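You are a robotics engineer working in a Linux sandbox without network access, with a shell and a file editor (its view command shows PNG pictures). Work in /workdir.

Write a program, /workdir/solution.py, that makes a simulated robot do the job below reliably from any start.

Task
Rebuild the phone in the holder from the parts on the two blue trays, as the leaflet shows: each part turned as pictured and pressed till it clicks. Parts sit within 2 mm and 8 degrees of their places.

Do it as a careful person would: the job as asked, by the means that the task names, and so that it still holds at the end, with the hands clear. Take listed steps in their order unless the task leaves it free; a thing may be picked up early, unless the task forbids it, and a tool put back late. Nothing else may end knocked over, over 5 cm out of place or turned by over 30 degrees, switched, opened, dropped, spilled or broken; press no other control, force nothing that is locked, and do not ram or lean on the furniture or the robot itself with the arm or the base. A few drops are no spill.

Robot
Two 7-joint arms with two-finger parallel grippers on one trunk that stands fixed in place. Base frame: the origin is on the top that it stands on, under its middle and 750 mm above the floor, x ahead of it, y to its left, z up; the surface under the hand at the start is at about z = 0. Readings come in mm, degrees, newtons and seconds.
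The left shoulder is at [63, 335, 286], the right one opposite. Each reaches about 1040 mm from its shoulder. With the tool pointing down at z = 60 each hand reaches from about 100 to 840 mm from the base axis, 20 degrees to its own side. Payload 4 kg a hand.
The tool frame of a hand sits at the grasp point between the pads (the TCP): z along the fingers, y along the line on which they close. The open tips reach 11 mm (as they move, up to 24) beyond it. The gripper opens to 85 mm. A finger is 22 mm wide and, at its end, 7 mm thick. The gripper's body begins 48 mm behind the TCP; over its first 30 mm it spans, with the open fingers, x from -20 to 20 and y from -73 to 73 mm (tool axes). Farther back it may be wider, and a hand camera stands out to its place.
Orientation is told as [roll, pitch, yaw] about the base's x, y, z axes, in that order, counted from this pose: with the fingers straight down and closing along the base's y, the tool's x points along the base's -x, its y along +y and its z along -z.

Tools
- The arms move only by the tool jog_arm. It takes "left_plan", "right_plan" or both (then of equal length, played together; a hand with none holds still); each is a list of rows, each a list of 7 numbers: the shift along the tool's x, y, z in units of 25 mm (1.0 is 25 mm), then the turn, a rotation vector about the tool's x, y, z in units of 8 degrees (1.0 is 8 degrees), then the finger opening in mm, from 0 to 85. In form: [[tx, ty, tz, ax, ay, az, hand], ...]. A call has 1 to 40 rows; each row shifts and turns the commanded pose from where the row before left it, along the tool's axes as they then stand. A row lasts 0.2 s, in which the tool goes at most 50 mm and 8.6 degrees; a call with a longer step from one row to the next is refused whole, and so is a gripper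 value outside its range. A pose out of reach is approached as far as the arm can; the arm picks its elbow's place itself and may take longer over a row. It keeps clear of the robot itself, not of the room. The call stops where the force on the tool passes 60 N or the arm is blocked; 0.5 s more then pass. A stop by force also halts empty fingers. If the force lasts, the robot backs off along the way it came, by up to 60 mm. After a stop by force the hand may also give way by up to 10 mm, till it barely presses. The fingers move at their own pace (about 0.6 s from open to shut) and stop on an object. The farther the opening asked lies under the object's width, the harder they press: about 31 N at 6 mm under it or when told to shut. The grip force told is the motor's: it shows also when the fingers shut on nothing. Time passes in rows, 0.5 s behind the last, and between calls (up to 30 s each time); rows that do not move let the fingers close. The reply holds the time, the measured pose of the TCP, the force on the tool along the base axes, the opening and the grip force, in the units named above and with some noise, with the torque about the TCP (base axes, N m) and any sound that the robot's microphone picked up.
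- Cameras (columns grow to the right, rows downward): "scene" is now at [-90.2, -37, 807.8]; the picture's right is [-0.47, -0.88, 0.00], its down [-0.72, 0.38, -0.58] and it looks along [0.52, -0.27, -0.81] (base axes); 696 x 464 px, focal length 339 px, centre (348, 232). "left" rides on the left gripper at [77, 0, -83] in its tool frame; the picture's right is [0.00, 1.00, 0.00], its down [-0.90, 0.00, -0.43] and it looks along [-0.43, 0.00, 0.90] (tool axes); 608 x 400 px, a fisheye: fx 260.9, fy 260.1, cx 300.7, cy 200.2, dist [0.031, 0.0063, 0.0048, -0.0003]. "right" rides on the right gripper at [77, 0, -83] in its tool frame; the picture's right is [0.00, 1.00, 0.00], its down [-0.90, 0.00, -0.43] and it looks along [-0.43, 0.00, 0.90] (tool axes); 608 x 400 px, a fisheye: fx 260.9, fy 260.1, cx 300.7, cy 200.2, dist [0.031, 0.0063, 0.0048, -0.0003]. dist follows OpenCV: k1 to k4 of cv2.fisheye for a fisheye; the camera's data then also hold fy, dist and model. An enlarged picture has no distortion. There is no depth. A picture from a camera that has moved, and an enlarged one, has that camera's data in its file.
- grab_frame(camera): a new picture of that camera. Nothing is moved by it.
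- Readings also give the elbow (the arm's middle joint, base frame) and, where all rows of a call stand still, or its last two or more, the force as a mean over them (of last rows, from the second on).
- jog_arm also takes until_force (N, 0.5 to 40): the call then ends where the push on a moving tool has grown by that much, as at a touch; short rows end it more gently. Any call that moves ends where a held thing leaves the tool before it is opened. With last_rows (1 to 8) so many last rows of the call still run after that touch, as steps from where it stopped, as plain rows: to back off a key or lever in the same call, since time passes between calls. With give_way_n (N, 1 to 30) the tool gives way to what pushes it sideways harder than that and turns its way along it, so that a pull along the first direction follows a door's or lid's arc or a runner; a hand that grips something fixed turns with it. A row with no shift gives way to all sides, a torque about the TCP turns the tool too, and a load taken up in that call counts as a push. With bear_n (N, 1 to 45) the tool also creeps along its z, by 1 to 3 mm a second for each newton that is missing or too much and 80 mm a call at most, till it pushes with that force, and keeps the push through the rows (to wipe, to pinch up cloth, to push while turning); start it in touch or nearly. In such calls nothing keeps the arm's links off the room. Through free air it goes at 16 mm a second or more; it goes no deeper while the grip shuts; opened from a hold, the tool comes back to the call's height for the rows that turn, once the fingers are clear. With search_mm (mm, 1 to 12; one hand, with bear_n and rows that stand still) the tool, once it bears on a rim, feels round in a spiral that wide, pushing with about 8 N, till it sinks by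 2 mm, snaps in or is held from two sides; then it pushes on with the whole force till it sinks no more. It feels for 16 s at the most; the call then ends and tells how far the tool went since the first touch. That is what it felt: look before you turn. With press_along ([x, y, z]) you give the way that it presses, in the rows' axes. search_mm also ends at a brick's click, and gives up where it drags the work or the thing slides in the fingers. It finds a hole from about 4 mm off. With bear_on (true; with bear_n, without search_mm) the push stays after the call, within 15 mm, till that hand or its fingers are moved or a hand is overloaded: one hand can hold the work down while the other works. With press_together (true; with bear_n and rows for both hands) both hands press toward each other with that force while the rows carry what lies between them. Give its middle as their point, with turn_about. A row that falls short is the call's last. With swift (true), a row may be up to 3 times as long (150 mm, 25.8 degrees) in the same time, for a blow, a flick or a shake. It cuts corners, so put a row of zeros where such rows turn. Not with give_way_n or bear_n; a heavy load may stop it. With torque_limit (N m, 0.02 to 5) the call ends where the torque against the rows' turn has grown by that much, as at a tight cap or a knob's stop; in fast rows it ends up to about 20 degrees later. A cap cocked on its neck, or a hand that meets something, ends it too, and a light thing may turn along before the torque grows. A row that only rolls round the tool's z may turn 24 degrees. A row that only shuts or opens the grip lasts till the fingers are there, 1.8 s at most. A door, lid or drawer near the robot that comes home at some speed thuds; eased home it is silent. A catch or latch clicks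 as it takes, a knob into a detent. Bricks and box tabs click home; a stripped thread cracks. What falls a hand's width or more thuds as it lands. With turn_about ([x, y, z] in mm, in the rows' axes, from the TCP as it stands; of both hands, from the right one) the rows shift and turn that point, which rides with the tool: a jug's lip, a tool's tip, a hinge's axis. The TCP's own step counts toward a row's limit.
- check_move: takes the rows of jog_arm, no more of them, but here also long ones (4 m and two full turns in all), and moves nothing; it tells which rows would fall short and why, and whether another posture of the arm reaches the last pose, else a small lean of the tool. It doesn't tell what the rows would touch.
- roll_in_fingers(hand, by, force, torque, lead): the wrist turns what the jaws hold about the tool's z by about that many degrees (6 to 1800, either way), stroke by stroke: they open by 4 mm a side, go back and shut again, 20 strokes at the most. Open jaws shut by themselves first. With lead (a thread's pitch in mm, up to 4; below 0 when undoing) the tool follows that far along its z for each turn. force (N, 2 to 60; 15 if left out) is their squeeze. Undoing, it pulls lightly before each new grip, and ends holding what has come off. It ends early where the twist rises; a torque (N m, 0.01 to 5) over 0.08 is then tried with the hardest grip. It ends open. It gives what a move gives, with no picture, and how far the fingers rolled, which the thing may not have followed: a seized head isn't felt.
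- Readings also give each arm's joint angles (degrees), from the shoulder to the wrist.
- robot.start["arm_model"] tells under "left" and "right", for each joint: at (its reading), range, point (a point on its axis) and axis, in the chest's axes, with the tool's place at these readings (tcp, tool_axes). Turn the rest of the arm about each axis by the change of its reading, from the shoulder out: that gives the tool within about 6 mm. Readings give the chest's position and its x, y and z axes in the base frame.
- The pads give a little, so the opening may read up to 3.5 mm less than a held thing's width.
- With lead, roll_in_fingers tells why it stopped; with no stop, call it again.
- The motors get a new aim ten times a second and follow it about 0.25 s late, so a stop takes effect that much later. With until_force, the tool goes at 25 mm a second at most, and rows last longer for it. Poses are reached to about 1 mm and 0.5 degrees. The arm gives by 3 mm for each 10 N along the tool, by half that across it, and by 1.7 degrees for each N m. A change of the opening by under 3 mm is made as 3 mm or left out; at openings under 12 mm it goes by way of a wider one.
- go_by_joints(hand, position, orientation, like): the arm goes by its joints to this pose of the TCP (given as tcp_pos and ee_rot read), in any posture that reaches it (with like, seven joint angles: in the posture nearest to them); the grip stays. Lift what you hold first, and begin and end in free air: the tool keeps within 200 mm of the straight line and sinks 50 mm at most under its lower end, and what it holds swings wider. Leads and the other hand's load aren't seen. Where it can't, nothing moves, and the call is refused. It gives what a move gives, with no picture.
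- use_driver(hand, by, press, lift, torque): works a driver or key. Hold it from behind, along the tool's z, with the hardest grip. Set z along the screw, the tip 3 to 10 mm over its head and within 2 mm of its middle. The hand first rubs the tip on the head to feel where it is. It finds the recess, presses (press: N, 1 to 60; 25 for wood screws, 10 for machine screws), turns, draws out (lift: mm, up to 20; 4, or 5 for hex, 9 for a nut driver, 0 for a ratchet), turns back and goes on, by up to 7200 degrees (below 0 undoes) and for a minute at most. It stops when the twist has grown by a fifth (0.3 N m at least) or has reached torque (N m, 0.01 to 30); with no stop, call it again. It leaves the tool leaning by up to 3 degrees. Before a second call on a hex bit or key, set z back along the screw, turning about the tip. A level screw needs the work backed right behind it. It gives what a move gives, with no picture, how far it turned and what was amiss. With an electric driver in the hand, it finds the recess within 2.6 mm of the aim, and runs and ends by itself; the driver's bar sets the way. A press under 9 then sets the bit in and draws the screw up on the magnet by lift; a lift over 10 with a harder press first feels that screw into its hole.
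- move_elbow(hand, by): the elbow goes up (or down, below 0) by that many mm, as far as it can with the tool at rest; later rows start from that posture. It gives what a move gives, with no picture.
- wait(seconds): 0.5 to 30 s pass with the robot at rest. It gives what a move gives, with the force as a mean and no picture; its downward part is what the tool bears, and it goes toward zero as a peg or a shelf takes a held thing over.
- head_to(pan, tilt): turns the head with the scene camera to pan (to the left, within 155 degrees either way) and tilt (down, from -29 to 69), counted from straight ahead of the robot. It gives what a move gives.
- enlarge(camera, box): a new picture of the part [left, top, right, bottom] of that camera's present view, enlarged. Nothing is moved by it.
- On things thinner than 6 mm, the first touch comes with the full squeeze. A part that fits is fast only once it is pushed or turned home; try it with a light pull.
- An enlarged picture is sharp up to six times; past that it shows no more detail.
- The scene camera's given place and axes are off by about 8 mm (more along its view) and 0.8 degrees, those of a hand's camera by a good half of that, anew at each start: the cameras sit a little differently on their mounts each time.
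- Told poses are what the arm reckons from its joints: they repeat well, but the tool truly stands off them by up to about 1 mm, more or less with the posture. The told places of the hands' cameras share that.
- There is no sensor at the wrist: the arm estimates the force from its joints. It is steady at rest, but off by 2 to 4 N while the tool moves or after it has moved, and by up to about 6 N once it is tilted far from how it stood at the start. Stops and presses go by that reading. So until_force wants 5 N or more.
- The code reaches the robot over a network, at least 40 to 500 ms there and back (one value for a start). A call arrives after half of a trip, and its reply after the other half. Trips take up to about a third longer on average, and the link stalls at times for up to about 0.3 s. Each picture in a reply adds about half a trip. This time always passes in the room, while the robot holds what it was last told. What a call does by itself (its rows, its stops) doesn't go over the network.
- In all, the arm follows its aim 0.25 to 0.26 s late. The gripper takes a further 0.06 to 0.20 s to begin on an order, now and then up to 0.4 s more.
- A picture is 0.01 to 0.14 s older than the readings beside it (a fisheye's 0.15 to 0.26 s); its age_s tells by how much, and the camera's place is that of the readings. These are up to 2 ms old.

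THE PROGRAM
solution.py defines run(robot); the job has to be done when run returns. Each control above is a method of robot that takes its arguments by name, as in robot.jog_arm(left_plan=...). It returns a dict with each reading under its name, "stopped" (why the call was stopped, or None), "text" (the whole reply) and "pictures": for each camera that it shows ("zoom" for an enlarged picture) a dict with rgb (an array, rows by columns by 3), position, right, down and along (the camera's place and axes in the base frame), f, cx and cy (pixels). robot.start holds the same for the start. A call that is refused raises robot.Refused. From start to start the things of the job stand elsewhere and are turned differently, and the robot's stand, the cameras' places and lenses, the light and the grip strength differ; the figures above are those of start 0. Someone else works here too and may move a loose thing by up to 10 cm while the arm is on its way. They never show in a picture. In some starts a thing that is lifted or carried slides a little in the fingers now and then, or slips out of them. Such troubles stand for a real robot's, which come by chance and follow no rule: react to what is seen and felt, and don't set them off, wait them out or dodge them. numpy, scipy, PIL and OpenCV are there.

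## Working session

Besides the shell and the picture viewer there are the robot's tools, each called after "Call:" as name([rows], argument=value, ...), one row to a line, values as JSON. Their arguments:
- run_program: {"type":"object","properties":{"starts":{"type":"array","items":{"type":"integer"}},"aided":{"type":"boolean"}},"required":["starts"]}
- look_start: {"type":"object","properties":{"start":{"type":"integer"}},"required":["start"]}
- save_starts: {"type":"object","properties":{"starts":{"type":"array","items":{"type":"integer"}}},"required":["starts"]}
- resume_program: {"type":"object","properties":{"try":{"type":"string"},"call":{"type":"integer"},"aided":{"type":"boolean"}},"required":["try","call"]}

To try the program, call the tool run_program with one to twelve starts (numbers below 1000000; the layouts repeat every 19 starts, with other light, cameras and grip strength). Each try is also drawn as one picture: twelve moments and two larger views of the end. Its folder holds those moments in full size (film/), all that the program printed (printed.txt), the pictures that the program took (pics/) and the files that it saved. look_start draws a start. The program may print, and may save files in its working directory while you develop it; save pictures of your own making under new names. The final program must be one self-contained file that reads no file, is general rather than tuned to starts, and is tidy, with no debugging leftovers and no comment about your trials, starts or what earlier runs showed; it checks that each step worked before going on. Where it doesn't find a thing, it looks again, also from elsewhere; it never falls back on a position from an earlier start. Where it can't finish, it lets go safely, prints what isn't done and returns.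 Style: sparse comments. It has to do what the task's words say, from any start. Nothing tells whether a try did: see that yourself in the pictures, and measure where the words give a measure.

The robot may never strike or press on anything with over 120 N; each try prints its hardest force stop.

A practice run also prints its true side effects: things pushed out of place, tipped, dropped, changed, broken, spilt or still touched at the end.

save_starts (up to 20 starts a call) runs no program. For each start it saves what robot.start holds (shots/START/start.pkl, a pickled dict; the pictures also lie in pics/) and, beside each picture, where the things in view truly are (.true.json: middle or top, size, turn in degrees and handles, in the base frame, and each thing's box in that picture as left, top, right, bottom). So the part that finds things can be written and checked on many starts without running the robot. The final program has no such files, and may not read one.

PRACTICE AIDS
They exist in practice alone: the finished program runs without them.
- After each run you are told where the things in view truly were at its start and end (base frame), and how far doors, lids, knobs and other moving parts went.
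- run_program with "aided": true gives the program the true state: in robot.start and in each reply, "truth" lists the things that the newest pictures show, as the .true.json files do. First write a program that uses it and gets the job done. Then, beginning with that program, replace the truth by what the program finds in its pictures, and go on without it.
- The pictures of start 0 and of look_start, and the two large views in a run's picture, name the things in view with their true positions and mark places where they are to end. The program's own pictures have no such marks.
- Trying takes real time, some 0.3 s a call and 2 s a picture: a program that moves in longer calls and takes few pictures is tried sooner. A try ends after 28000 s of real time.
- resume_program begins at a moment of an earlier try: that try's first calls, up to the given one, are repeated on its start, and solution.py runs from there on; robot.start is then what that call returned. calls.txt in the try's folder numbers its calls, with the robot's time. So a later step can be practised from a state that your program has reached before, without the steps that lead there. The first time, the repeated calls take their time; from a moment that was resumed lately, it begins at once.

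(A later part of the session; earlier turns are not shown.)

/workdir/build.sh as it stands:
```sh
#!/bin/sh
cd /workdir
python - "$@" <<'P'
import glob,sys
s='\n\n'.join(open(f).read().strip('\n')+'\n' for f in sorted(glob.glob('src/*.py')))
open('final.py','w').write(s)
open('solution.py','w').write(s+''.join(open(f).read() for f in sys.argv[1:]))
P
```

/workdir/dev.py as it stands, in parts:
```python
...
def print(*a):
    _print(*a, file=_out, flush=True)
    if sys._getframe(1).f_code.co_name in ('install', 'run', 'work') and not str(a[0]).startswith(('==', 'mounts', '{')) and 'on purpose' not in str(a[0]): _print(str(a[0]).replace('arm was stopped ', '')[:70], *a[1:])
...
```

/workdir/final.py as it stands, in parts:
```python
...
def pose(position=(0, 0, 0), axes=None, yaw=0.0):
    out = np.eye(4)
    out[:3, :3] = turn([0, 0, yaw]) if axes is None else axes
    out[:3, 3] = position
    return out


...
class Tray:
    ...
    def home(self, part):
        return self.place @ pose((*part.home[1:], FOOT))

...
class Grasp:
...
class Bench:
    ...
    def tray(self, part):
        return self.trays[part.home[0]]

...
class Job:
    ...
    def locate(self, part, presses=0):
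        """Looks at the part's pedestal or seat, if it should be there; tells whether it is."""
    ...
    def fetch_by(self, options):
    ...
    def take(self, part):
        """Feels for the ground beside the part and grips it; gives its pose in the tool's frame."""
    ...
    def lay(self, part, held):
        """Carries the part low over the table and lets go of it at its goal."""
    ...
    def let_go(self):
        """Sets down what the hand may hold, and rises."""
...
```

View /workdir/tmp/a.png

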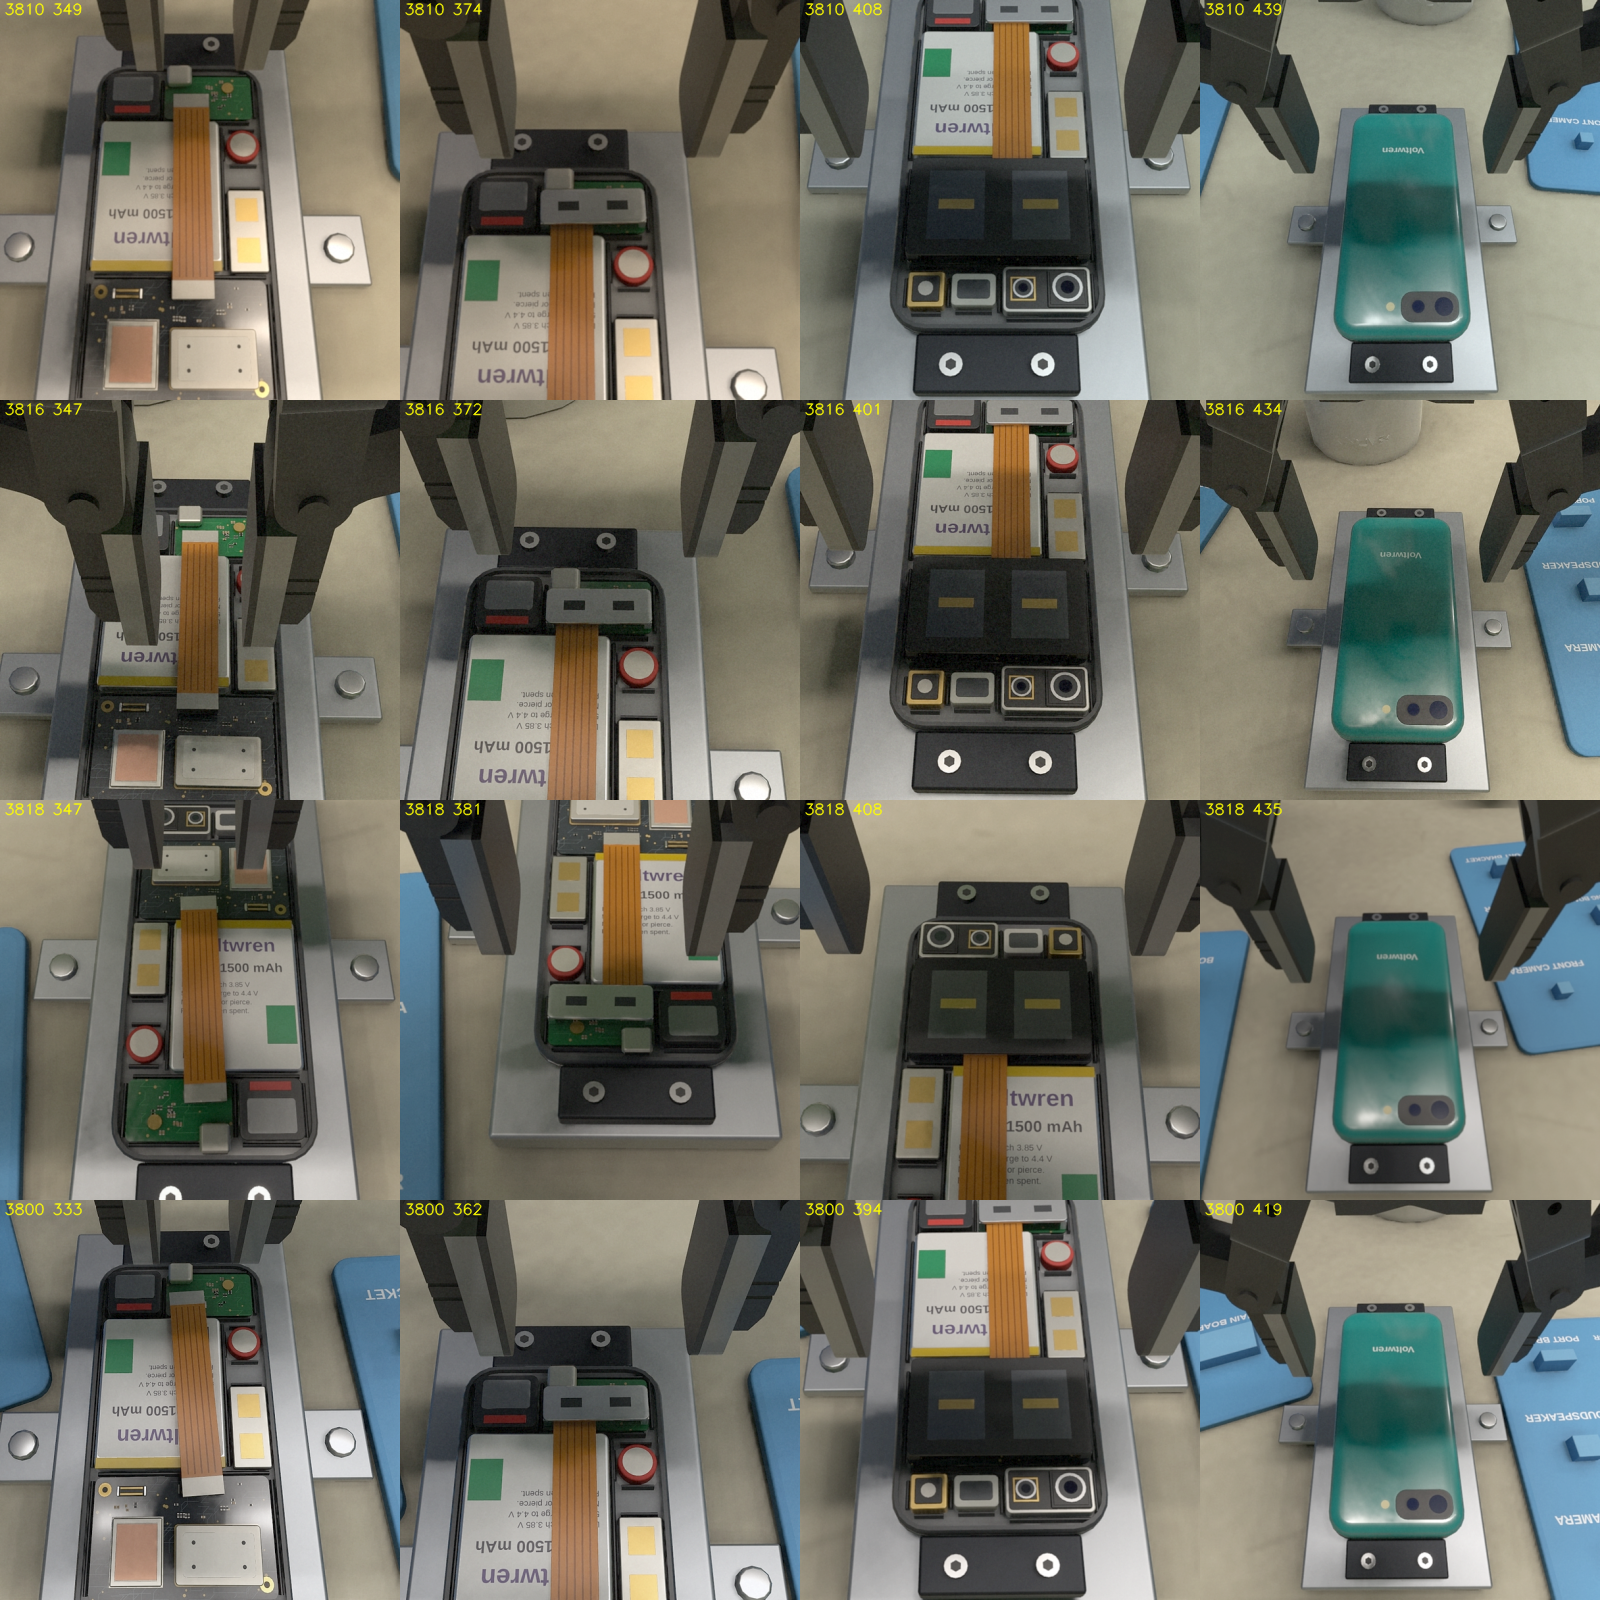

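```bash
cd /workdir && cp final.py final_054.py && cat > exp2.py <<'P'


SPIN = {"earpiece": 179, "front camera": 90, "shield can": 179, "vibration motor": 45, "sim reader": 179,
        "flex strip": 179, "port bracket": 179, "board cover": 179}
_install2, _goal2 = Job.install, Job.goal


def _spun(self, part):
    spin = SPIN.get(part.name)
    if spin and self.locate(part):
        try:
            for way in (1, -1):
                Job.goal = lambda s, g: s.bench.tray(g.part).home(g.part) @ pose(yaw=way * spin)
                options = [(abs(lean), Grasp(part, *grip, flip, lean, direct=False), part.place)
                           for grip in [(a, s * (abs(s) > 10)) for a, s in part.grips] for flip in (0, 180)
                           for lean in (0, 10, -10)]
                if self.fetch_by(options):
                    self.lay(part, self.take(part))
                    print("spun", part.name, way * spin)
                    break
            else:
                print("no plan to spin", part.name)
        except Trouble as trouble:
            print("spin failed", part.name, trouble)
            self.let_go()
        Job.goal = _goal2
        part.place = self.bench.tray(part).home(part)
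    try:
        _install2(self, part)
        print("clicked", part.name)
    except Lost as lost:
        print("NO CLICK", part.name, lost)
        raise


Job.install = _spun
P
cat dev.py | head -80; ./build.sh dev.py exp2.py
```

```text
# ---- development hooks ----
import pickle, sys, time
np.set_printoptions(precision=2, suppress=True, linewidth=220)
_out, _print = open('log.txt', 'w'), print
def print(*a):
    _print(*a, file=_out, flush=True)
    if sys._getframe(1).f_code.co_name in ('install', 'run', 'work') and not str(a[0]).startswith(('==', 'mounts', '{')) and 'on purpose' not in str(a[0]): _print(str(a[0]).replace('arm was stopped ', '')[:70], *a[1:])
LOG = {'views': [], 'fits': []}
STATE = {'part': '', 'job': None, 'n': 0, 'max': 12, 'drop': None}
def _who():
    f = sys._getframe(2)
    while f.f_code.co_name.startswith('<'): f = f.f_back
    return f.f_code.co_name
def _truth(arm):
    for t in arm.reply.get('truth') or []: STATE.setdefault('truth', {})[t['name']] = t
_look, _fit, _play, _install, _run = Arm.look, fit, Arm.play, Job.install, run
def look(self, point, reach):
    v = _look(self, point, reach); v.index = len(LOG['views'])
    LOG['views'].append(dict(tag=STATE['part'] + ' ' + _who(), side=self.side, tcp=self.tcp, width=self.width, camera=v.camera, focal=v.focal, centre=v.centre, point=point, reach=reach, jpg=cv2.imencode('.png', v.rgb)[1]))
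    return v
def fit(views, shape, guess, doubt, reach=0.0, swing=0.0, screens=(), **kw):
    s = _fit(views, shape, guess, doubt, reach, swing, screens, **kw); who = _who(); i = getattr(views[0], 'index', -1)
    if who == 'fitted': return s
    if who != 'calibrate' and not (who == 'watch_phone' and reach):
        LOG['fits'].append(dict(who=who, view=i, shape=(shape.slabs, shape.frame), slabs=shape.slabs, guess=guess, doubt=doubt, reach=reach, swing=swing, screens=[(a.slabs, b, c) for a, b, c in (*views[0].screens, *screens)], place=s.place, share=s.share))
        if who in ('recognise', 'find_trays', 'find_phone'): print(f'   v{i} {who} at {s.place[:3,3]} yaw {yaw_of(s.place):.1f} tilt {tilt_of(s.place):.1f} share {s.share:.2f}')
        else: print(f'   v{i} {who} d {difference(guess, s.place)} z {s.place[2,3]:.2f} share {s.share:.2f} m {s.merit:.2f} n {s.count}')
    return s
_recognise = recognise
def recognise(views, aspect, spot, reach):
    out = _recognise(views, aspect, spot, reach); i = views[0].index
    for q, place in out[:2]:
        LOG['fits'].append(dict(who='recognise', view=i, swing=aspect.swing, shape=(aspect.whole.slabs, aspect.whole.frame), slabs=aspect.whole.slabs, screens=[], place=place, share=q))
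    return out
def play(self, poses, **o):
    f = sys._getframe(1); who = f.f_code.co_name; who2 = f.f_back.f_code.co_name
    if STATE['drop'] is not None and who2 == 'lay' and who == 'go' and f.f_locals['step'] == 15:
        k = max(1, int(len(poses) * STATE['drop'])); STATE['drop'] = None
        _play(self, poses[:k]); op = self.opening; self.opening = op + 9; _play(self, poses[k:k + 2] or poses[-1:]); self.opening = op; _play(self, [self.sent] * 2)
        print('DROPPED at', self.tips[:3, 3]); return 'dropped on purpose'
    st = _play(self, poses, **o); r = self.reply
    if who2 == 'right' and who == 'grip': STATE['turned'] = np.degrees(np.arccos((self.tcp @ f.f_back.f_locals['held'])[2, 2]))
    extra = [l for l in r['text'].split('\n') if not l.startswith(('time', 'left', 'right', 'chest', 'head', 'truth')) and 'as much as was asked' not in l]
    if who != 'go' or extra or st:
        print(f"{r['time']:.0f} {self.side[0]} {who2}.{who} tips {self.tips[:3,3]} F {self.reading('wrist_force')} w {self.width} {self.reading('gripper_force')} {'STOP' if st else ''} {str(extra or '')[:300]}")
    return st
def _wrap(name, after):
    old = getattr(Job, name)
    def new(self, *a):
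        t = time.process_time(); out = old(self, *a); after(self, out, time.process_time() - t, *a); return out
    setattr(Job, name, new)
def _p(place): return f'{place[:3, 3]} yaw {yaw_of(place):.1f} tilt {tilt_of(place):.1f}'
def _planned(self, ok, t, part):
    g = self.grasp
    key = ok and (self.arm.side, g.axis, int(g.shift), g.lean, round(g.roll), g.direct, part.name)
    if key != STATE.get('key'): print('  grasp', key, f'ov {self.bench.overlap(g, part.place, 0.7):.2f}' if ok else '', self.arm.reading('joint angles').round(), f'{t:.1f}s')
    STATE['key'] = key
def _located(self, ok, t, part, presses=0):
    d = difference(self.bench.seat(part), part.place)
    if np.hypot(*d[:2]) < 15: print('  OFF', ok, d[[0, 1, 5]], 'level', round(self.bench.phone[2, 3], 2))
    elif not ok: print('  not located', _p(part.place))
def _inspected(self, finds, t, part, spot, cross):
    print('  INSPECT', spot[:2], f'v{len(LOG["views"]) - 2}', ' | '.join(f'{q:.2f} s{a.swing} {pl[:3, 3].round()} t{tilt_of(pl):.0f}' for q, a, pl in sorted(finds, key=rank, reverse=True)[:3]), f'{t:.1f}s')
    tr = (self.robot.grab_frame(camera=self.arm.side).get('truth') or []) if 'truth' in self.robot.start else []
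    for t in tr:
        if t['name'] == part.name: print('    truth', t['centre'], t.get('yaw'), t.get('tilt'))
_wrap('search', lambda self, out, t, part: print('  FOUND', f's{part.swing}', _p(part.place)))
_wrap('right', lambda self, out, t, part, held: print('  RIGHTED', f'({STATE["turned"]:.0f})', part.place[:3, 3], self.arm.reading('joint angles').round(), f'{t:.1f}s'))
_wrap('plan_fetch', _planned); _wrap('plan_press', _planned); _wrap('locate', _located); _wrap('inspect', _inspected)
_wrap('free', lambda self, out, t, part: print('  FREED to', _p(part.place), [k for k in part.failures if k[0] in ('push', 'draw') and part.failures[k]]))
def _count(name):
    old = getattr(Job, name)
    def new(self, *a):
        print(name.upper()); STATE['n'] += 1
        if STATE['n'] > STATE['max']: raise SystemError('dev stop')
        return old(self, *a)
    setattr(Job, name, new)
_count('search')
```

Call:
run_program(starts=[3831], aided=true)

```text
start 3831: the program ran to its end; ended at 898 s after 507 calls; force stops 0; side effects: none; picture: runs/055_start3831/film.png
truly, at the start (base frame, mm): rear camera middle [251.0, 223.0, 16.0], turned -91.0 degrees; earpiece middle [249.0, 161.0, 15.0], turned -91.0 degrees; front camera middle [248.0, 101.0, 16.0], turned -91.0 degrees; main board middle [340.0, -140.0, 15.0], turned -88.0 degrees; shield can middle [195.0, 224.0, 14.0], turned -91.0 degrees; charging board middle [192.0, 162.0, 16.0], turned -91.0 degrees; loudspeaker middle [192.0, 102.0, 16.0], turned -91.0 degrees; sim reader middle [139.0, 226.0, 15.0], turned -91.0 degrees; vibration motor middle [137.0, 164.0, 15.0], turned -91.0 degrees; slim battery middle [349.0, -217.0, 16.0], turned -88.0 degrees; flex strip middle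 [259.0, -220.0, 15.0], turned -88.0 degrees; board cover middle [256.0, -143.0, 15.0], turned -88.0 degrees; port bracket middle [136.0, 104.0, 15.0], turned -91.0 degrees; teal back cover middle [308.0, -300.0, 16.0], turned -88.0 degrees; phone leaflet middle [563.0, -72.0, 133.0], turned -83.0 degrees; thumb nut middle [386.0, 346.0, 14.0], turned -90.0 degrees
truly, at the end (base frame, mm): rear camera middle [351.0, 14.0, 20.0], turned -90.0 degrees; earpiece middle [351.0, -6.0, 19.0], turned 91.0 degrees; front camera middle [351.0, -19.0, 20.0], turned 0.0 degrees; main board middle [326.0, 0.0, 19.0], turned -90.0 degrees; shield can middle [332.0, 10.0, 21.0], turned 91.0 degrees; charging board middle [246.0, 10.0, 20.0], turned -90.0 degrees; loudspeaker middle [248.0, -16.0, 20.0], turned -90.0 degrees; sim reader middle [295.0, 22.0, 19.0], turned -90.0 degrees; vibration motor middle [267.0, 22.0, 19.0], turned -46.0 degrees; slim battery middle [284.0, -6.0, 20.0], turned -90.0 degrees; flex strip middle [283.0, 4.0, 21.0], turned 88.0 degrees; board cover middle [326.0, 0.0, 22.0], turned 90.0 degrees; port bracket middle [250.0, 10.0, 22.0], turned 91.0 degrees; teal back cover middle [298.0, 0.0, 22.0], turned -90.0 degrees; press leaflet middle [556.0, 630.0, 133.0], turned -90.0 degrees; yellow buffer middle [386.0, 400.0, 12.0], turned -90.0 degrees
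The phone is rebuilt.
times [120, 186, 227, 270, 340, 378, 418, 500, 542, 584, 673, 756, 848, 893]
```

```bash
cd /workdir && ./build.sh && cmp solution.py final_054.py && echo restored; grep -a -E "spun|spin|clicked|NO CLICK|heard|trying again" runs/055_start3831/log.txt | cut -c1-150
```

```text
restored
spin failed earpiece the earpiece meets nothing at its place
118 r press.lower tips [351.    -6.24  21.16] F [0.  0.2 1.9] w 0.0 28.9 STOP ['heard: snap']
clicked earpiece
spun front camera 90
185 r press.lower tips [351.62 -18.8   21.66] F [ 0.7 -1.2  0.5] w 0.0 28.8 STOP ['heard: snap']
clicked front camera
226 r press.lower tips [350.86  14.26  23.06] F [0.  1.  1.2] w 0.0 28.1 STOP ['heard: snap']
clicked rear camera
269 r press.lower tips [326.9    2.46  18.86] F [-0.4  0.   2.1] w 0.0 27.4 STOP ['heard: snap']
clicked main board
spun shield can 179
339 r press.lower tips [330.8    9.76  21.16] F [-0.5  1.4  1.3] w 0.0 26.8 STOP ['heard: snap']
clicked shield can
377 r press.lower tips [247.9   12.3   18.86] F [0.  1.  2.4] w 0.0 27.2 STOP ['heard: snap']
clicked charging board
416 r press.lower tips [248.2  -17.07  22.26] F [-0.6 -0.7  1.9] w 0.0 28.4 STOP ['heard: snap']
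clicked loudspeaker
spun vibration motor 45
499 r press.lower tips [267.82  22.24  20.56] F [ 0.4 -0.2  1.1] w 0.0 29.8 STOP ['heard: snap']
clicked vibration motor
no plan to spin sim reader
540 r press.lower tips [296.16  21.7   19.96] F [-1.   0.   0.9] w 0.0 26.8 STOP ['heard: snap']
clicked sim reader
583 r press.lower tips [284.66  -6.9   21.86] F [-1.7  1.   0.7] w 0.0 26.5 STOP ['heard: snap']
clicked slim battery
spun flex strip 179
672 l press.lower tips [283.36   4.7   22.36] F [ 2.   0.  -0.8] w 0.0 27.1 STOP ['heard: snap']
clicked flex strip
spun port bracket 179
755 r press.lower tips [249.64  10.64  23.66] F [-0.8 -0.2  1.5] w 0.0 26.7 STOP ['heard: snap']
clicked port bracket
spun board cover 179
847 r press.lower tips [327.44  -0.06  23.76] F [-1.3  0.2  2.3] w 0.0 27.3 STOP ['heard: snap']
clicked board cover
892 r press.lower tips [299.4   -0.3   24.96] F [-1.2  1.1  1.8] w 0.0 27.6 STOP ['heard: snap']
clicked teal back cover
```

```bash
cd /workdir && python - <<'P'
import glob,re,collections,numpy as np
L=collections.defaultdict(list)
for f in sorted(glob.glob('runs/0*/log.txt')):
    m=re.match(r'runs/(\d+)_start(\d+)',f)
    if not m or int(m[1])<31: continue
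    t=open(f,errors='ignore').read()
    tr=re.findall(r'find_trays at \[([^\]]*)\] yaw (\S+)',t)
    if len(tr)<2: continue
    a=np.array([[*map(float,x.split()[:2]),float(y)] for x,y in tr])
    L[int(m[2])%19].append((m[1],m[2],a))
for k in sorted(L):
    ref=np.median([r[2][:2] for r in L[k]],0)
    dev=[(r[0],r[1],round(float(max(np.abs(r[2][i::2,:2]-ref[i,:2]).max() for i in (0,1))),1)) for r in L[k]]
    print(k,len(dev),ref.round().tolist(),[d for d in dev if d[2]>5])
P
grep -a -B3 "not located" runs/0{39,42,45,51,53}*/log.txt | grep -a -A3 "== " | head -30
```

```text
0 3 [[312.0, -188.0, -87.0], [235.0, -544.0, -70.0]] []
1 6 [[300.0, 287.0, -96.0], [178.0, -125.0, -102.0]] []
2 2 [[241.0, 242.0, -89.0], [279.0, -191.0, -95.0]] []
3 4 [[294.0, -156.0, -101.0], [250.0, -592.0, -60.0]] []
4 3 [[236.0, -169.0, -92.0], [241.0, -557.0, -66.0]] []
5 4 [[262.0, 236.0, -109.0], [289.0, -160.0, -89.0]] []
6 2 [[220.0, 132.0, -65.0], [294.0, -256.0, -95.0]] []
7 3 [[220.0, 133.0, -106.0], [283.0, -291.0, -106.0]] []
8 3 [[276.0, 218.0, -97.0], [243.0, -183.0, -94.0]] []
9 8 [[204.0, 96.0, -75.0], [246.0, -295.0, -105.0]] [('042', '104', 84.8)]
10 6 [[192.0, -168.0, -96.0], [200.0, -599.0, -89.0]] []
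11 2 [[296.0, 152.0, -84.0], [243.0, -274.0, -93.0]] []
12 3 [[193.0, 162.0, -91.0], [303.0, -221.0, -88.0]] []
13 3 [[215.0, 99.0, -66.0], [273.0, -301.0, -72.0]] []
14 2 [[308.0, -149.0, -93.0], [218.0, -585.0, -75.0]] []
15 2 [[278.0, -179.0, -79.0], [245.0, -545.0, -65.0]] []
16 5 [[223.0, -125.0, -88.0], [177.0, -557.0, -104.0]] [('044', '130', 21.8)]
17 3 [[299.0, 137.0, -84.0], [260.0, -254.0, -81.0]] []
18 5 [[212.0, 52.0, -82.0], [322.0, -322.0, -86.0]] []
runs/039_start105/log.txt-== slim battery
runs/039_start105/log.txt-  grasp ('right', 0, 3, -4, 0, True, 'slim battery') ov 1.52 [-49.  26.   4. 124.   2.  32.  52.] 0.5s
runs/039_start105/log.txt-   v55 locate d [ 0.43 -0.26  0.33 -0.05 -0.    0.96] z 13.33 share 0.68 n 654
runs/039_start105/log.txt:  not located [ 245.62 -599.64   13.  ] yaw -89.0 tilt 0.0
--
runs/042_start104/log.txt-== teal back cover
runs/042_start104/log.txt-  grasp False  [ 30.  46. -40. 100.  38.  48.  92.] 9.4s
runs/042_start104/log.txt:  not located [ 226.54 -371.56   13.  ] yaw -104.9 tilt 0.0
runs/042_start104/log.txt-   v73 find_trays at [206.31  95.53  -0.22] yaw -75.1 tilt 0.4 share 0.93
```

```bash
cd /workdir && grep -a -n -E "find_trays|DROPPED|FREE|trying again|^== |not located|left the" runs/044_start130/log.txt | cut -c1-160 | head -50; echo; grep -a -A14 "== slim battery" runs/039_start105/log.txt | cut -c1-160; grep -a find_trays runs/039_start105/log.txt
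```

```text
5:   v3 find_trays at [ 223.09 -124.7     0.25] yaw -87.3 tilt 0.2 share 0.70
6:   v4 find_trays at [ 176.66 -557.06   -0.2 ] yaw -103.6 tilt 0.3 share 0.83
8:== earpiece
27:== front camera
46:== rear camera
65:== main board
86:== shield can
105:== charging board
124:== loudspeaker
144:== vibration motor
163:== sim reader
182:== slim battery
204:== flex strip
230:flex strip: the flex strip lies where the fingers can't get at it; trying again
241:  FREED to [ 232.74 -234.7    19.89] yaw -84.0 tilt 0.0 [('draw', 2)]
242:  not located [ 232.74 -234.7    19.89] yaw -84.0 tilt 0.0
252:   v68 find_trays at [ 221.29 -104.27    0.46] yaw -87.9 tilt 0.1 share 0.92
253:   v69 find_trays at [ 177.35 -557.     -0.55] yaw -103.8 tilt 0.3 share 0.84
258:flex strip: the left arm didn't arrive (it fell short); trying again
260:  not located [ 232.74 -234.7    19.89] yaw -84.0 tilt 0.0
270:   v77 find_trays at [ 221.72 -103.9    -0.01] yaw -87.8 tilt 0.2 share 0.92
271:   v78 find_trays at [ 177.28 -557.16   -0.39] yaw -103.7 tilt 0.3 share 0.85
280:flex strip: the left arm didn't arrive (it fell short); trying again
281:  not located [ 232.74 -234.7    19.89] yaw -84.0 tilt 0.0
291:   v87 find_trays at [ 221.56 -103.63   -0.33] yaw -87.8 tilt 0.2 share 0.92
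292:   v88 find_trays at [ 177.1  -556.8    -0.26] yaw -103.7 tilt 0.2 share 0.85
301:flex strip: the left arm didn't arrive (it fell short); trying again
302:  not located [ 232.74 -234.7    19.89] yaw -84.0 tilt 0.0
312:   v97 find_trays at [ 218.5  -102.92    0.  ] yaw -88.4 tilt 0.2 share 0.91
313:   v98 find_trays at [ 177.07 -557.48   -0.64] yaw -103.7 tilt 0.3 share 0.85
322:flex strip: the left arm didn't arrive (it fell short); trying again
324:  not located [ 232.74 -234.7    19.89] yaw -84.0 tilt 0.0
334:   v108 find_trays at [ 221.6  -103.84   -0.28] yaw -87.8 tilt 0.2 share 0.92
335:   v109 find_trays at [ 177.36 -557.43   -0.44] yaw -103.7 tilt 0.3 share 0.85
344:flex strip: the left arm didn't arrive (it fell short); trying again
345:  not located [ 232.74 -234.7    19.89] yaw -84.0 tilt 0.0
355:   v118 find_trays at [ 220.9  -103.86   -0.16] yaw -87.9 tilt 0.2 share 0.91
356:   v119 find_trays at [ 177.02 -557.24   -0.4 ] yaw -103.7 tilt 0.3 share 0.85
361:flex strip: the left arm didn't arrive (it fell short); trying again
363:  not located [ 232.74 -234.7    19.89] yaw -84.0 tilt 0.0
373:   v127 find_trays at [ 220.9  -104.05    0.41] yaw -87.8 tilt 0.1 share 0.92
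374:   v128 find_trays at [ 177.08 -557.35   -0.56] yaw -103.7 tilt 0.3 share 0.85
383:flex strip: the left arm didn't arrive (it fell short); trying again
385:  not located [ 232.74 -234.7    19.89] yaw -84.0 tilt 0.0
395:   v138 find_trays at [ 221.14 -104.06    0.34] yaw -87.8 tilt 0.1 share 0.92
396:   v139 find_trays at [ 177.1  -557.3    -0.46] yaw -103.7 tilt 0.3 share 0.85
405:flex strip: the left arm didn't arrive (it fell short); trying again
407:  not located [ 232.74 -234.7    19.89] yaw -84.0 tilt 0.0
417:   v149 find_trays at [ 221.32 -104.73    0.64] yaw -87.9 tilt 0.2 share 0.92
418:   v150 find_trays at [ 177.19 -557.38   -0.52] yaw -103.7 tilt 0.3 share 0.85

== slim battery
  grasp ('right', 0, 3, -4, 0, True, 'slim battery') ov 1.52 [-49.  26.   4. 124.   2.  32.  52.] 0.5s
   v55 locate d [ 0.43 -0.26  0.33 -0.05 -0.    0.96] z 13.33 share 0.68 n 654
  not located [ 245.62 -599.64   13.  ] yaw -89.0 tilt 0.0
   v56 find_trays at [ 191.42 -168.5    -0.52] yaw -95.8 tilt 0.2 share 0.93
   v57 find_trays at [ 199.96 -599.03   -0.  ] yaw -89.0 tilt 0.4 share 0.81
   v58 locate d [-0.84  0.8   0.24 -0.08 -0.18  1.09] z 13.24 share 0.70 n 654
556 r take.lower tips [ 248.73 -594.79    5.54] F [0.3 0.9 3.2] w 46.4 0.0 STOP 
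   v59 take d [ 0.39 -0.48 -0.05 -0.48  0.18 -0.43] z 12.40 share 0.69 n 654
564 r take.grip tips [ 248.23 -595.     14.61] F [ 1.3  1.6 -0.2] w 40.0 20.6  
   v60 lay d [-0.01 -0.63 -0.22 -0.75  0.85 -0.17] z 31.33 share 0.77 n 556
   v60 watch_phone d [ 0.14  0.38  0.57  0.36 -0.12 -0.06] z -0.14 share 0.66 n 1104
   v61 lay d [-0.1  -0.58 -0.15 -0.68  0.43  0.21] z 24.60 share 0.79 n 554
   v61 watch_phone d [ 0.13  0.45  0.59  0.41 -0.01 -0.1 ] z -0.12 share 0.62 n 1297
577 r lay.lower tips [ 286.13 -356.69   21.11] F [0.  0.6 1. ] w 40.0 20.7 STOP 
   v3 find_trays at [ 191.83 -168.42    0.05] yaw -95.7 tilt 0.3 share 0.71
   v4 find_trays at [ 199.66 -598.87   -0.37] yaw -88.9 tilt 0.4 share 0.76
   v56 find_trays at [ 191.42 -168.5    -0.52] yaw -95.8 tilt 0.2 share 0.93
   v57 find_trays at [ 199.96 -599.03   -0.  ] yaw -89.0 tilt 0.4 share 0.81
   v72 find_trays at [ 192.15 -168.89    0.13] yaw -95.6 tilt 0.0 share 0.92
   v73 find_trays at [ 200.18 -598.78   -0.71] yaw -89.0 tilt 0.3 share 0.79
```

```bash
cd /workdir; for d in runs/04[3-9]* runs/05[0-2]*; do echo "$d: $(grep -a -v '^times' $d/printed.txt | tail -2 | cut -c1-90 | tr '\n' '|')"; done; sed -n 204,262p runs/044_start130/log.txt | cut -c1-170
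```

```text
runs/044_start114: The phone is rebuilt.|
runs/044_start115: The phone is rebuilt.|
runs/044_start117: The phone is rebuilt.|
runs/044_start118: sim reader: the fingers missed the sim reader; trying again|The phone is rebuilt.|
runs/044_start119: The phone is rebuilt.|
runs/044_start122: The phone is rebuilt.|
runs/044_start123: The phone is rebuilt.|
runs/044_start124: slim battery: the right arm didn't arrive (stopped in row 9 (right han|The phone is rebuilt.|
runs/044_start127: The phone is rebuilt.|
runs/044_start130: flex strip: the left arm didn't arrive (it fell short); trying again|dev stop|
runs/045_start131: The phone is rebuilt.|
runs/045_start132: The phone is rebuilt.|
runs/045_start134: The phone is rebuilt.|
runs/045_start142: Stopped: stopped (right hand): the arm was blocked; the commanded pose|
runs/045_start143: sim reader: stopped in row 20 (left hand): the held thing left the too|The phone is rebuilt.|
runs/045_start149: The phone is rebuilt.|
runs/050_start143: teal back cover: the fingers missed the teal back cover; trying again|The phone is rebuilt.|
runs/051_start142: The phone is rebuilt.|
runs/051_start905: The phone is rebuilt.|
runs/051_start909: The phone is rebuilt.|
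runs/051_start916: The phone is rebuilt.|
runs/051_start934: teal back cover: stopped in row 13 (right hand): the held thing left t|The phone is rebuilt.|
runs/051_start941: The phone is rebuilt.|
runs/051_start944: The phone is rebuilt.|
runs/051_start951: Stopped: the shield can didn't click into its place. Not fitted: shiel|
runs/051_start952: The phone is rebuilt.|
runs/051_start957: The phone is rebuilt.|
runs/052_start951: The phone is rebuilt.|
== flex strip
  grasp ('right', 0, 29, -9, 0, True, 'flex strip') ov 0.92 [-55.  22.   3. 136.  11.  29.  34.] 1.2s
   v55 locate d [-0.18  0.21 -0.83 -0.4   0.05  1.21] z 12.17 share 0.88 n 402
457 r take.lower tips [ 161.13 -551.9     6.34] F [-0.6  0.5  0.5] w 19.2 0.0 STOP 
   v56 take d [ 0.13 -0.86 -0.08  0.33  0.05 -0.01] z 12.47 share 0.87 n 402
460 r take.grip tips [ 159.97 -551.67   13.5 ] F [-0.4 -0.6  0.2] w 12.0 15.8  
   v57 lay d [ 0.26 -0.01  0.75  0.59 -4.56 -0.12] z 31.70 share 0.77 n 256
   v57 watch_phone d [ 0.25  0.66  0.5   0.36 -0.14  0.23] z 0.01 share 0.63 n 982
   v58 lay d [ 0.29 -0.12  0.65  0.55 -4.51 -0.13] z 26.40 share 0.74 n 256
   v58 watch_phone d [-0.    0.33  0.13  0.31  0.11 -0.  ] z -0.35 share 0.64 n 1021
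473 r lay.lower tips [ 259.67 -296.04   21.99] F [-0.3 -0.1 -0.3] w 12.0 15.7 STOP 
475 r lay.lower tips [ 259.57 -295.74   22.09] F [ 0.3 -0.6  0.9] w 12.0 16.2 STOP 
476 r lay.grip tips [ 258.51 -294.87   22.28] F [-0.9  0.1  0.3] w 16.4 0.2  
  grasp ('left', 0, 29, 0, 0, True, 'flex strip') ov -1.29 [ 71.  59.  -2.  50.   2.  71. -73.] 0.2s
   v59 locate d [-0.38  0.52 -1.59 -0.54 -0.01  0.88] z 18.52 share 0.77 n 402
   v59 watch_phone d [-0.19 -0.14 -0.76  0.32  0.42 -0.2 ] z -1.22 share 0.59 n 1811
   v59 locate d [ 0.01  0.11  0.15  0.14 -0.    0.01] z 18.67 share 0.75 n 356
   v59 locate d [ 0.48 -0.04  0.76  1.54  5.36 -0.25] z 20.90 share 0.40 n 402
  OFF False [-0.27 -1.37 -0.24] level -0.46
SEARCH
   v60 survey d [-2.22 -0.12  0.2  -0.01 -0.04 -0.44] z 0.20 share 0.79 n 258
   v60 survey d [0. 0. 0. 0. 0. 0.] z 0.00 share 0.00 n 0
   v60 watch_phone d [ 0.1  -0.01 -0.   -0.14 -0.43  0.02] z -0.46 share 0.60 n 7868
  INSPECT [ 233.62 -295.62] v60 0.67 s0 [ 233. -296.   20.] t1 | 0.32 s180 [ 227. -297.   22.] t4 | 0.05 s90 [ 253. -329.   20.] t16 33.3s
  FOUND s0 [ 232.62 -296.44   19.67] yaw -84.0 tilt 0.0
  grasp False  [ 68.  55. -21.  64.  19.  64.   1.] 0.6s
flex strip: the flex strip lies where the fingers can't get at it; trying again
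524 l let_go.grip tips [ 194.   -270.9    72.47] F [-0.5  1.8 -0.9] w 85.2 0.0  
  OFF False [-0.31 -0.43  5.97] level -0.46
SEARCH
   v62 survey d [-0.79 -0.37 -0.17 -0.03 -0.02  0.11] z -0.17 share 0.72 n 236
   v62 survey d [0. 0. 0. 0. 0. 0.] z 0.00 share 0.00 n 0
   v62 watch_phone d [ 0.09  0.03  0.04 -0.15 -0.28  0.03] z -0.41 share 0.54 n 7836
  INSPECT [ 232.62 -296.44] v62 0.62 s0 [ 233. -296.   20.] t1 | 0.35 s180 [ 227. -297.   23.] t2 | 0.06 s90 [ 249. -330.   21.] t8 34.3s
  FOUND s0 [ 232.74 -296.3    19.89] yaw -84.0 tilt 0.0
564 l free.lower tips [ 232.54 -296.74   23.66] F [0.  1.7 1.4] w 0.0 17.5 STOP 
569 l free.slide tips [ 232.84 -211.89   -0.13] F [-1.1 -4.4  3.3] w 0.0 21.6  
  FREED to [ 232.74 -234.7    19.89] yaw -84.0 tilt 0.0 [('draw', 2)]
  not located [ 232.74 -234.7    19.89] yaw -84.0 tilt 0.0
SEARCH
   v64 survey d [-3.67 -0.17 -0.63  0.08 -0.04 -0.18] z -0.63 share 0.30 n 633
   v64 survey d [0. 0. 0. 0. 0. 0.] z 0.00 share 0.00 n 0
   v64 watch_phone d [ 0.05  0.05  0.02  0.33 -0.26 -0.05] z -0.45 share 0.49 n 4795
  INSPECT [ 232.74 -234.7 ] v64 0.26 s90 [ 202. -202.    8.] t30 | 0.20 s0 [ 211. -230.    6.] t4 | 0.11 s0 [ 229. -233.   13.] t39 38.4s
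   v66 survey d [-3.85 -1.27 -0.48 -0.22 -0.08  0.09] z -0.48 share 0.27 n 515
   v66 survey d [0. 0. 0. 0. 0. 0.] z 0.00 share 0.00 n 0
   v66 watch_phone d [ 0.09 -0.32  0.31 -0.81 -0.28 -0.03] z -0.15 share 0.52 n 5587
  INSPECT [ 232.74 -234.7 ] v66 0.13 s0 [ 246. -225.   26.] t44 | 0.12 s180 [ 256. -232.   22.] t23 | 0.03 s180 [ 254. -231.   -0.] t5 33.0s
   v68 find_trays at [ 221.29 -104.27    0.46] yaw -87.9 tilt 0.1 share 0.92
   v69 find_trays at [ 177.35 -557.     -0.55] yaw -103.8 tilt 0.3 share 0.84
   v70 survey d [0. 0. 0. 0. 0. 0.] z 0.00 share 0.00 n 0
   v70 survey d [ 1.58 -0.72 -0.03  0.09 -0.12  0.01] z -0.03 share 0.70 n 1011
   v70 watch_phone d [0. 0. 0. 0. 0. 0.] z -0.49 share 0.00 n 0
  INSPECT [ 137.15 -544.58] v70 0.09 s180 [ 150. -526.   12.] t26 | 0.03 s90 [ 172. -526.   13.] t40 | 0.03 s90 [ 163. -577.   17.] t35 32.6s
flex strip: the left arm didn't arrive (it fell short); trying again
699 l let_go.grip tips [ 162.   -247.26   72.67] F [-0.2  2.4  0.9] w 85.2 0.1  
  not located [ 232.74 -234.7    19.89] yaw -84.0 tilt 0.0
SEARCH
   v73 survey d [-0.59 -2.25 -0.48 -0.04  0.09  0.21] z -0.48 share 0.65 n 511
```

```bash
cd /workdir && cmp solution.py final_054.py && cmp solution.py runs/054_start3802/solution.py && echo same
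```

```text
same
```

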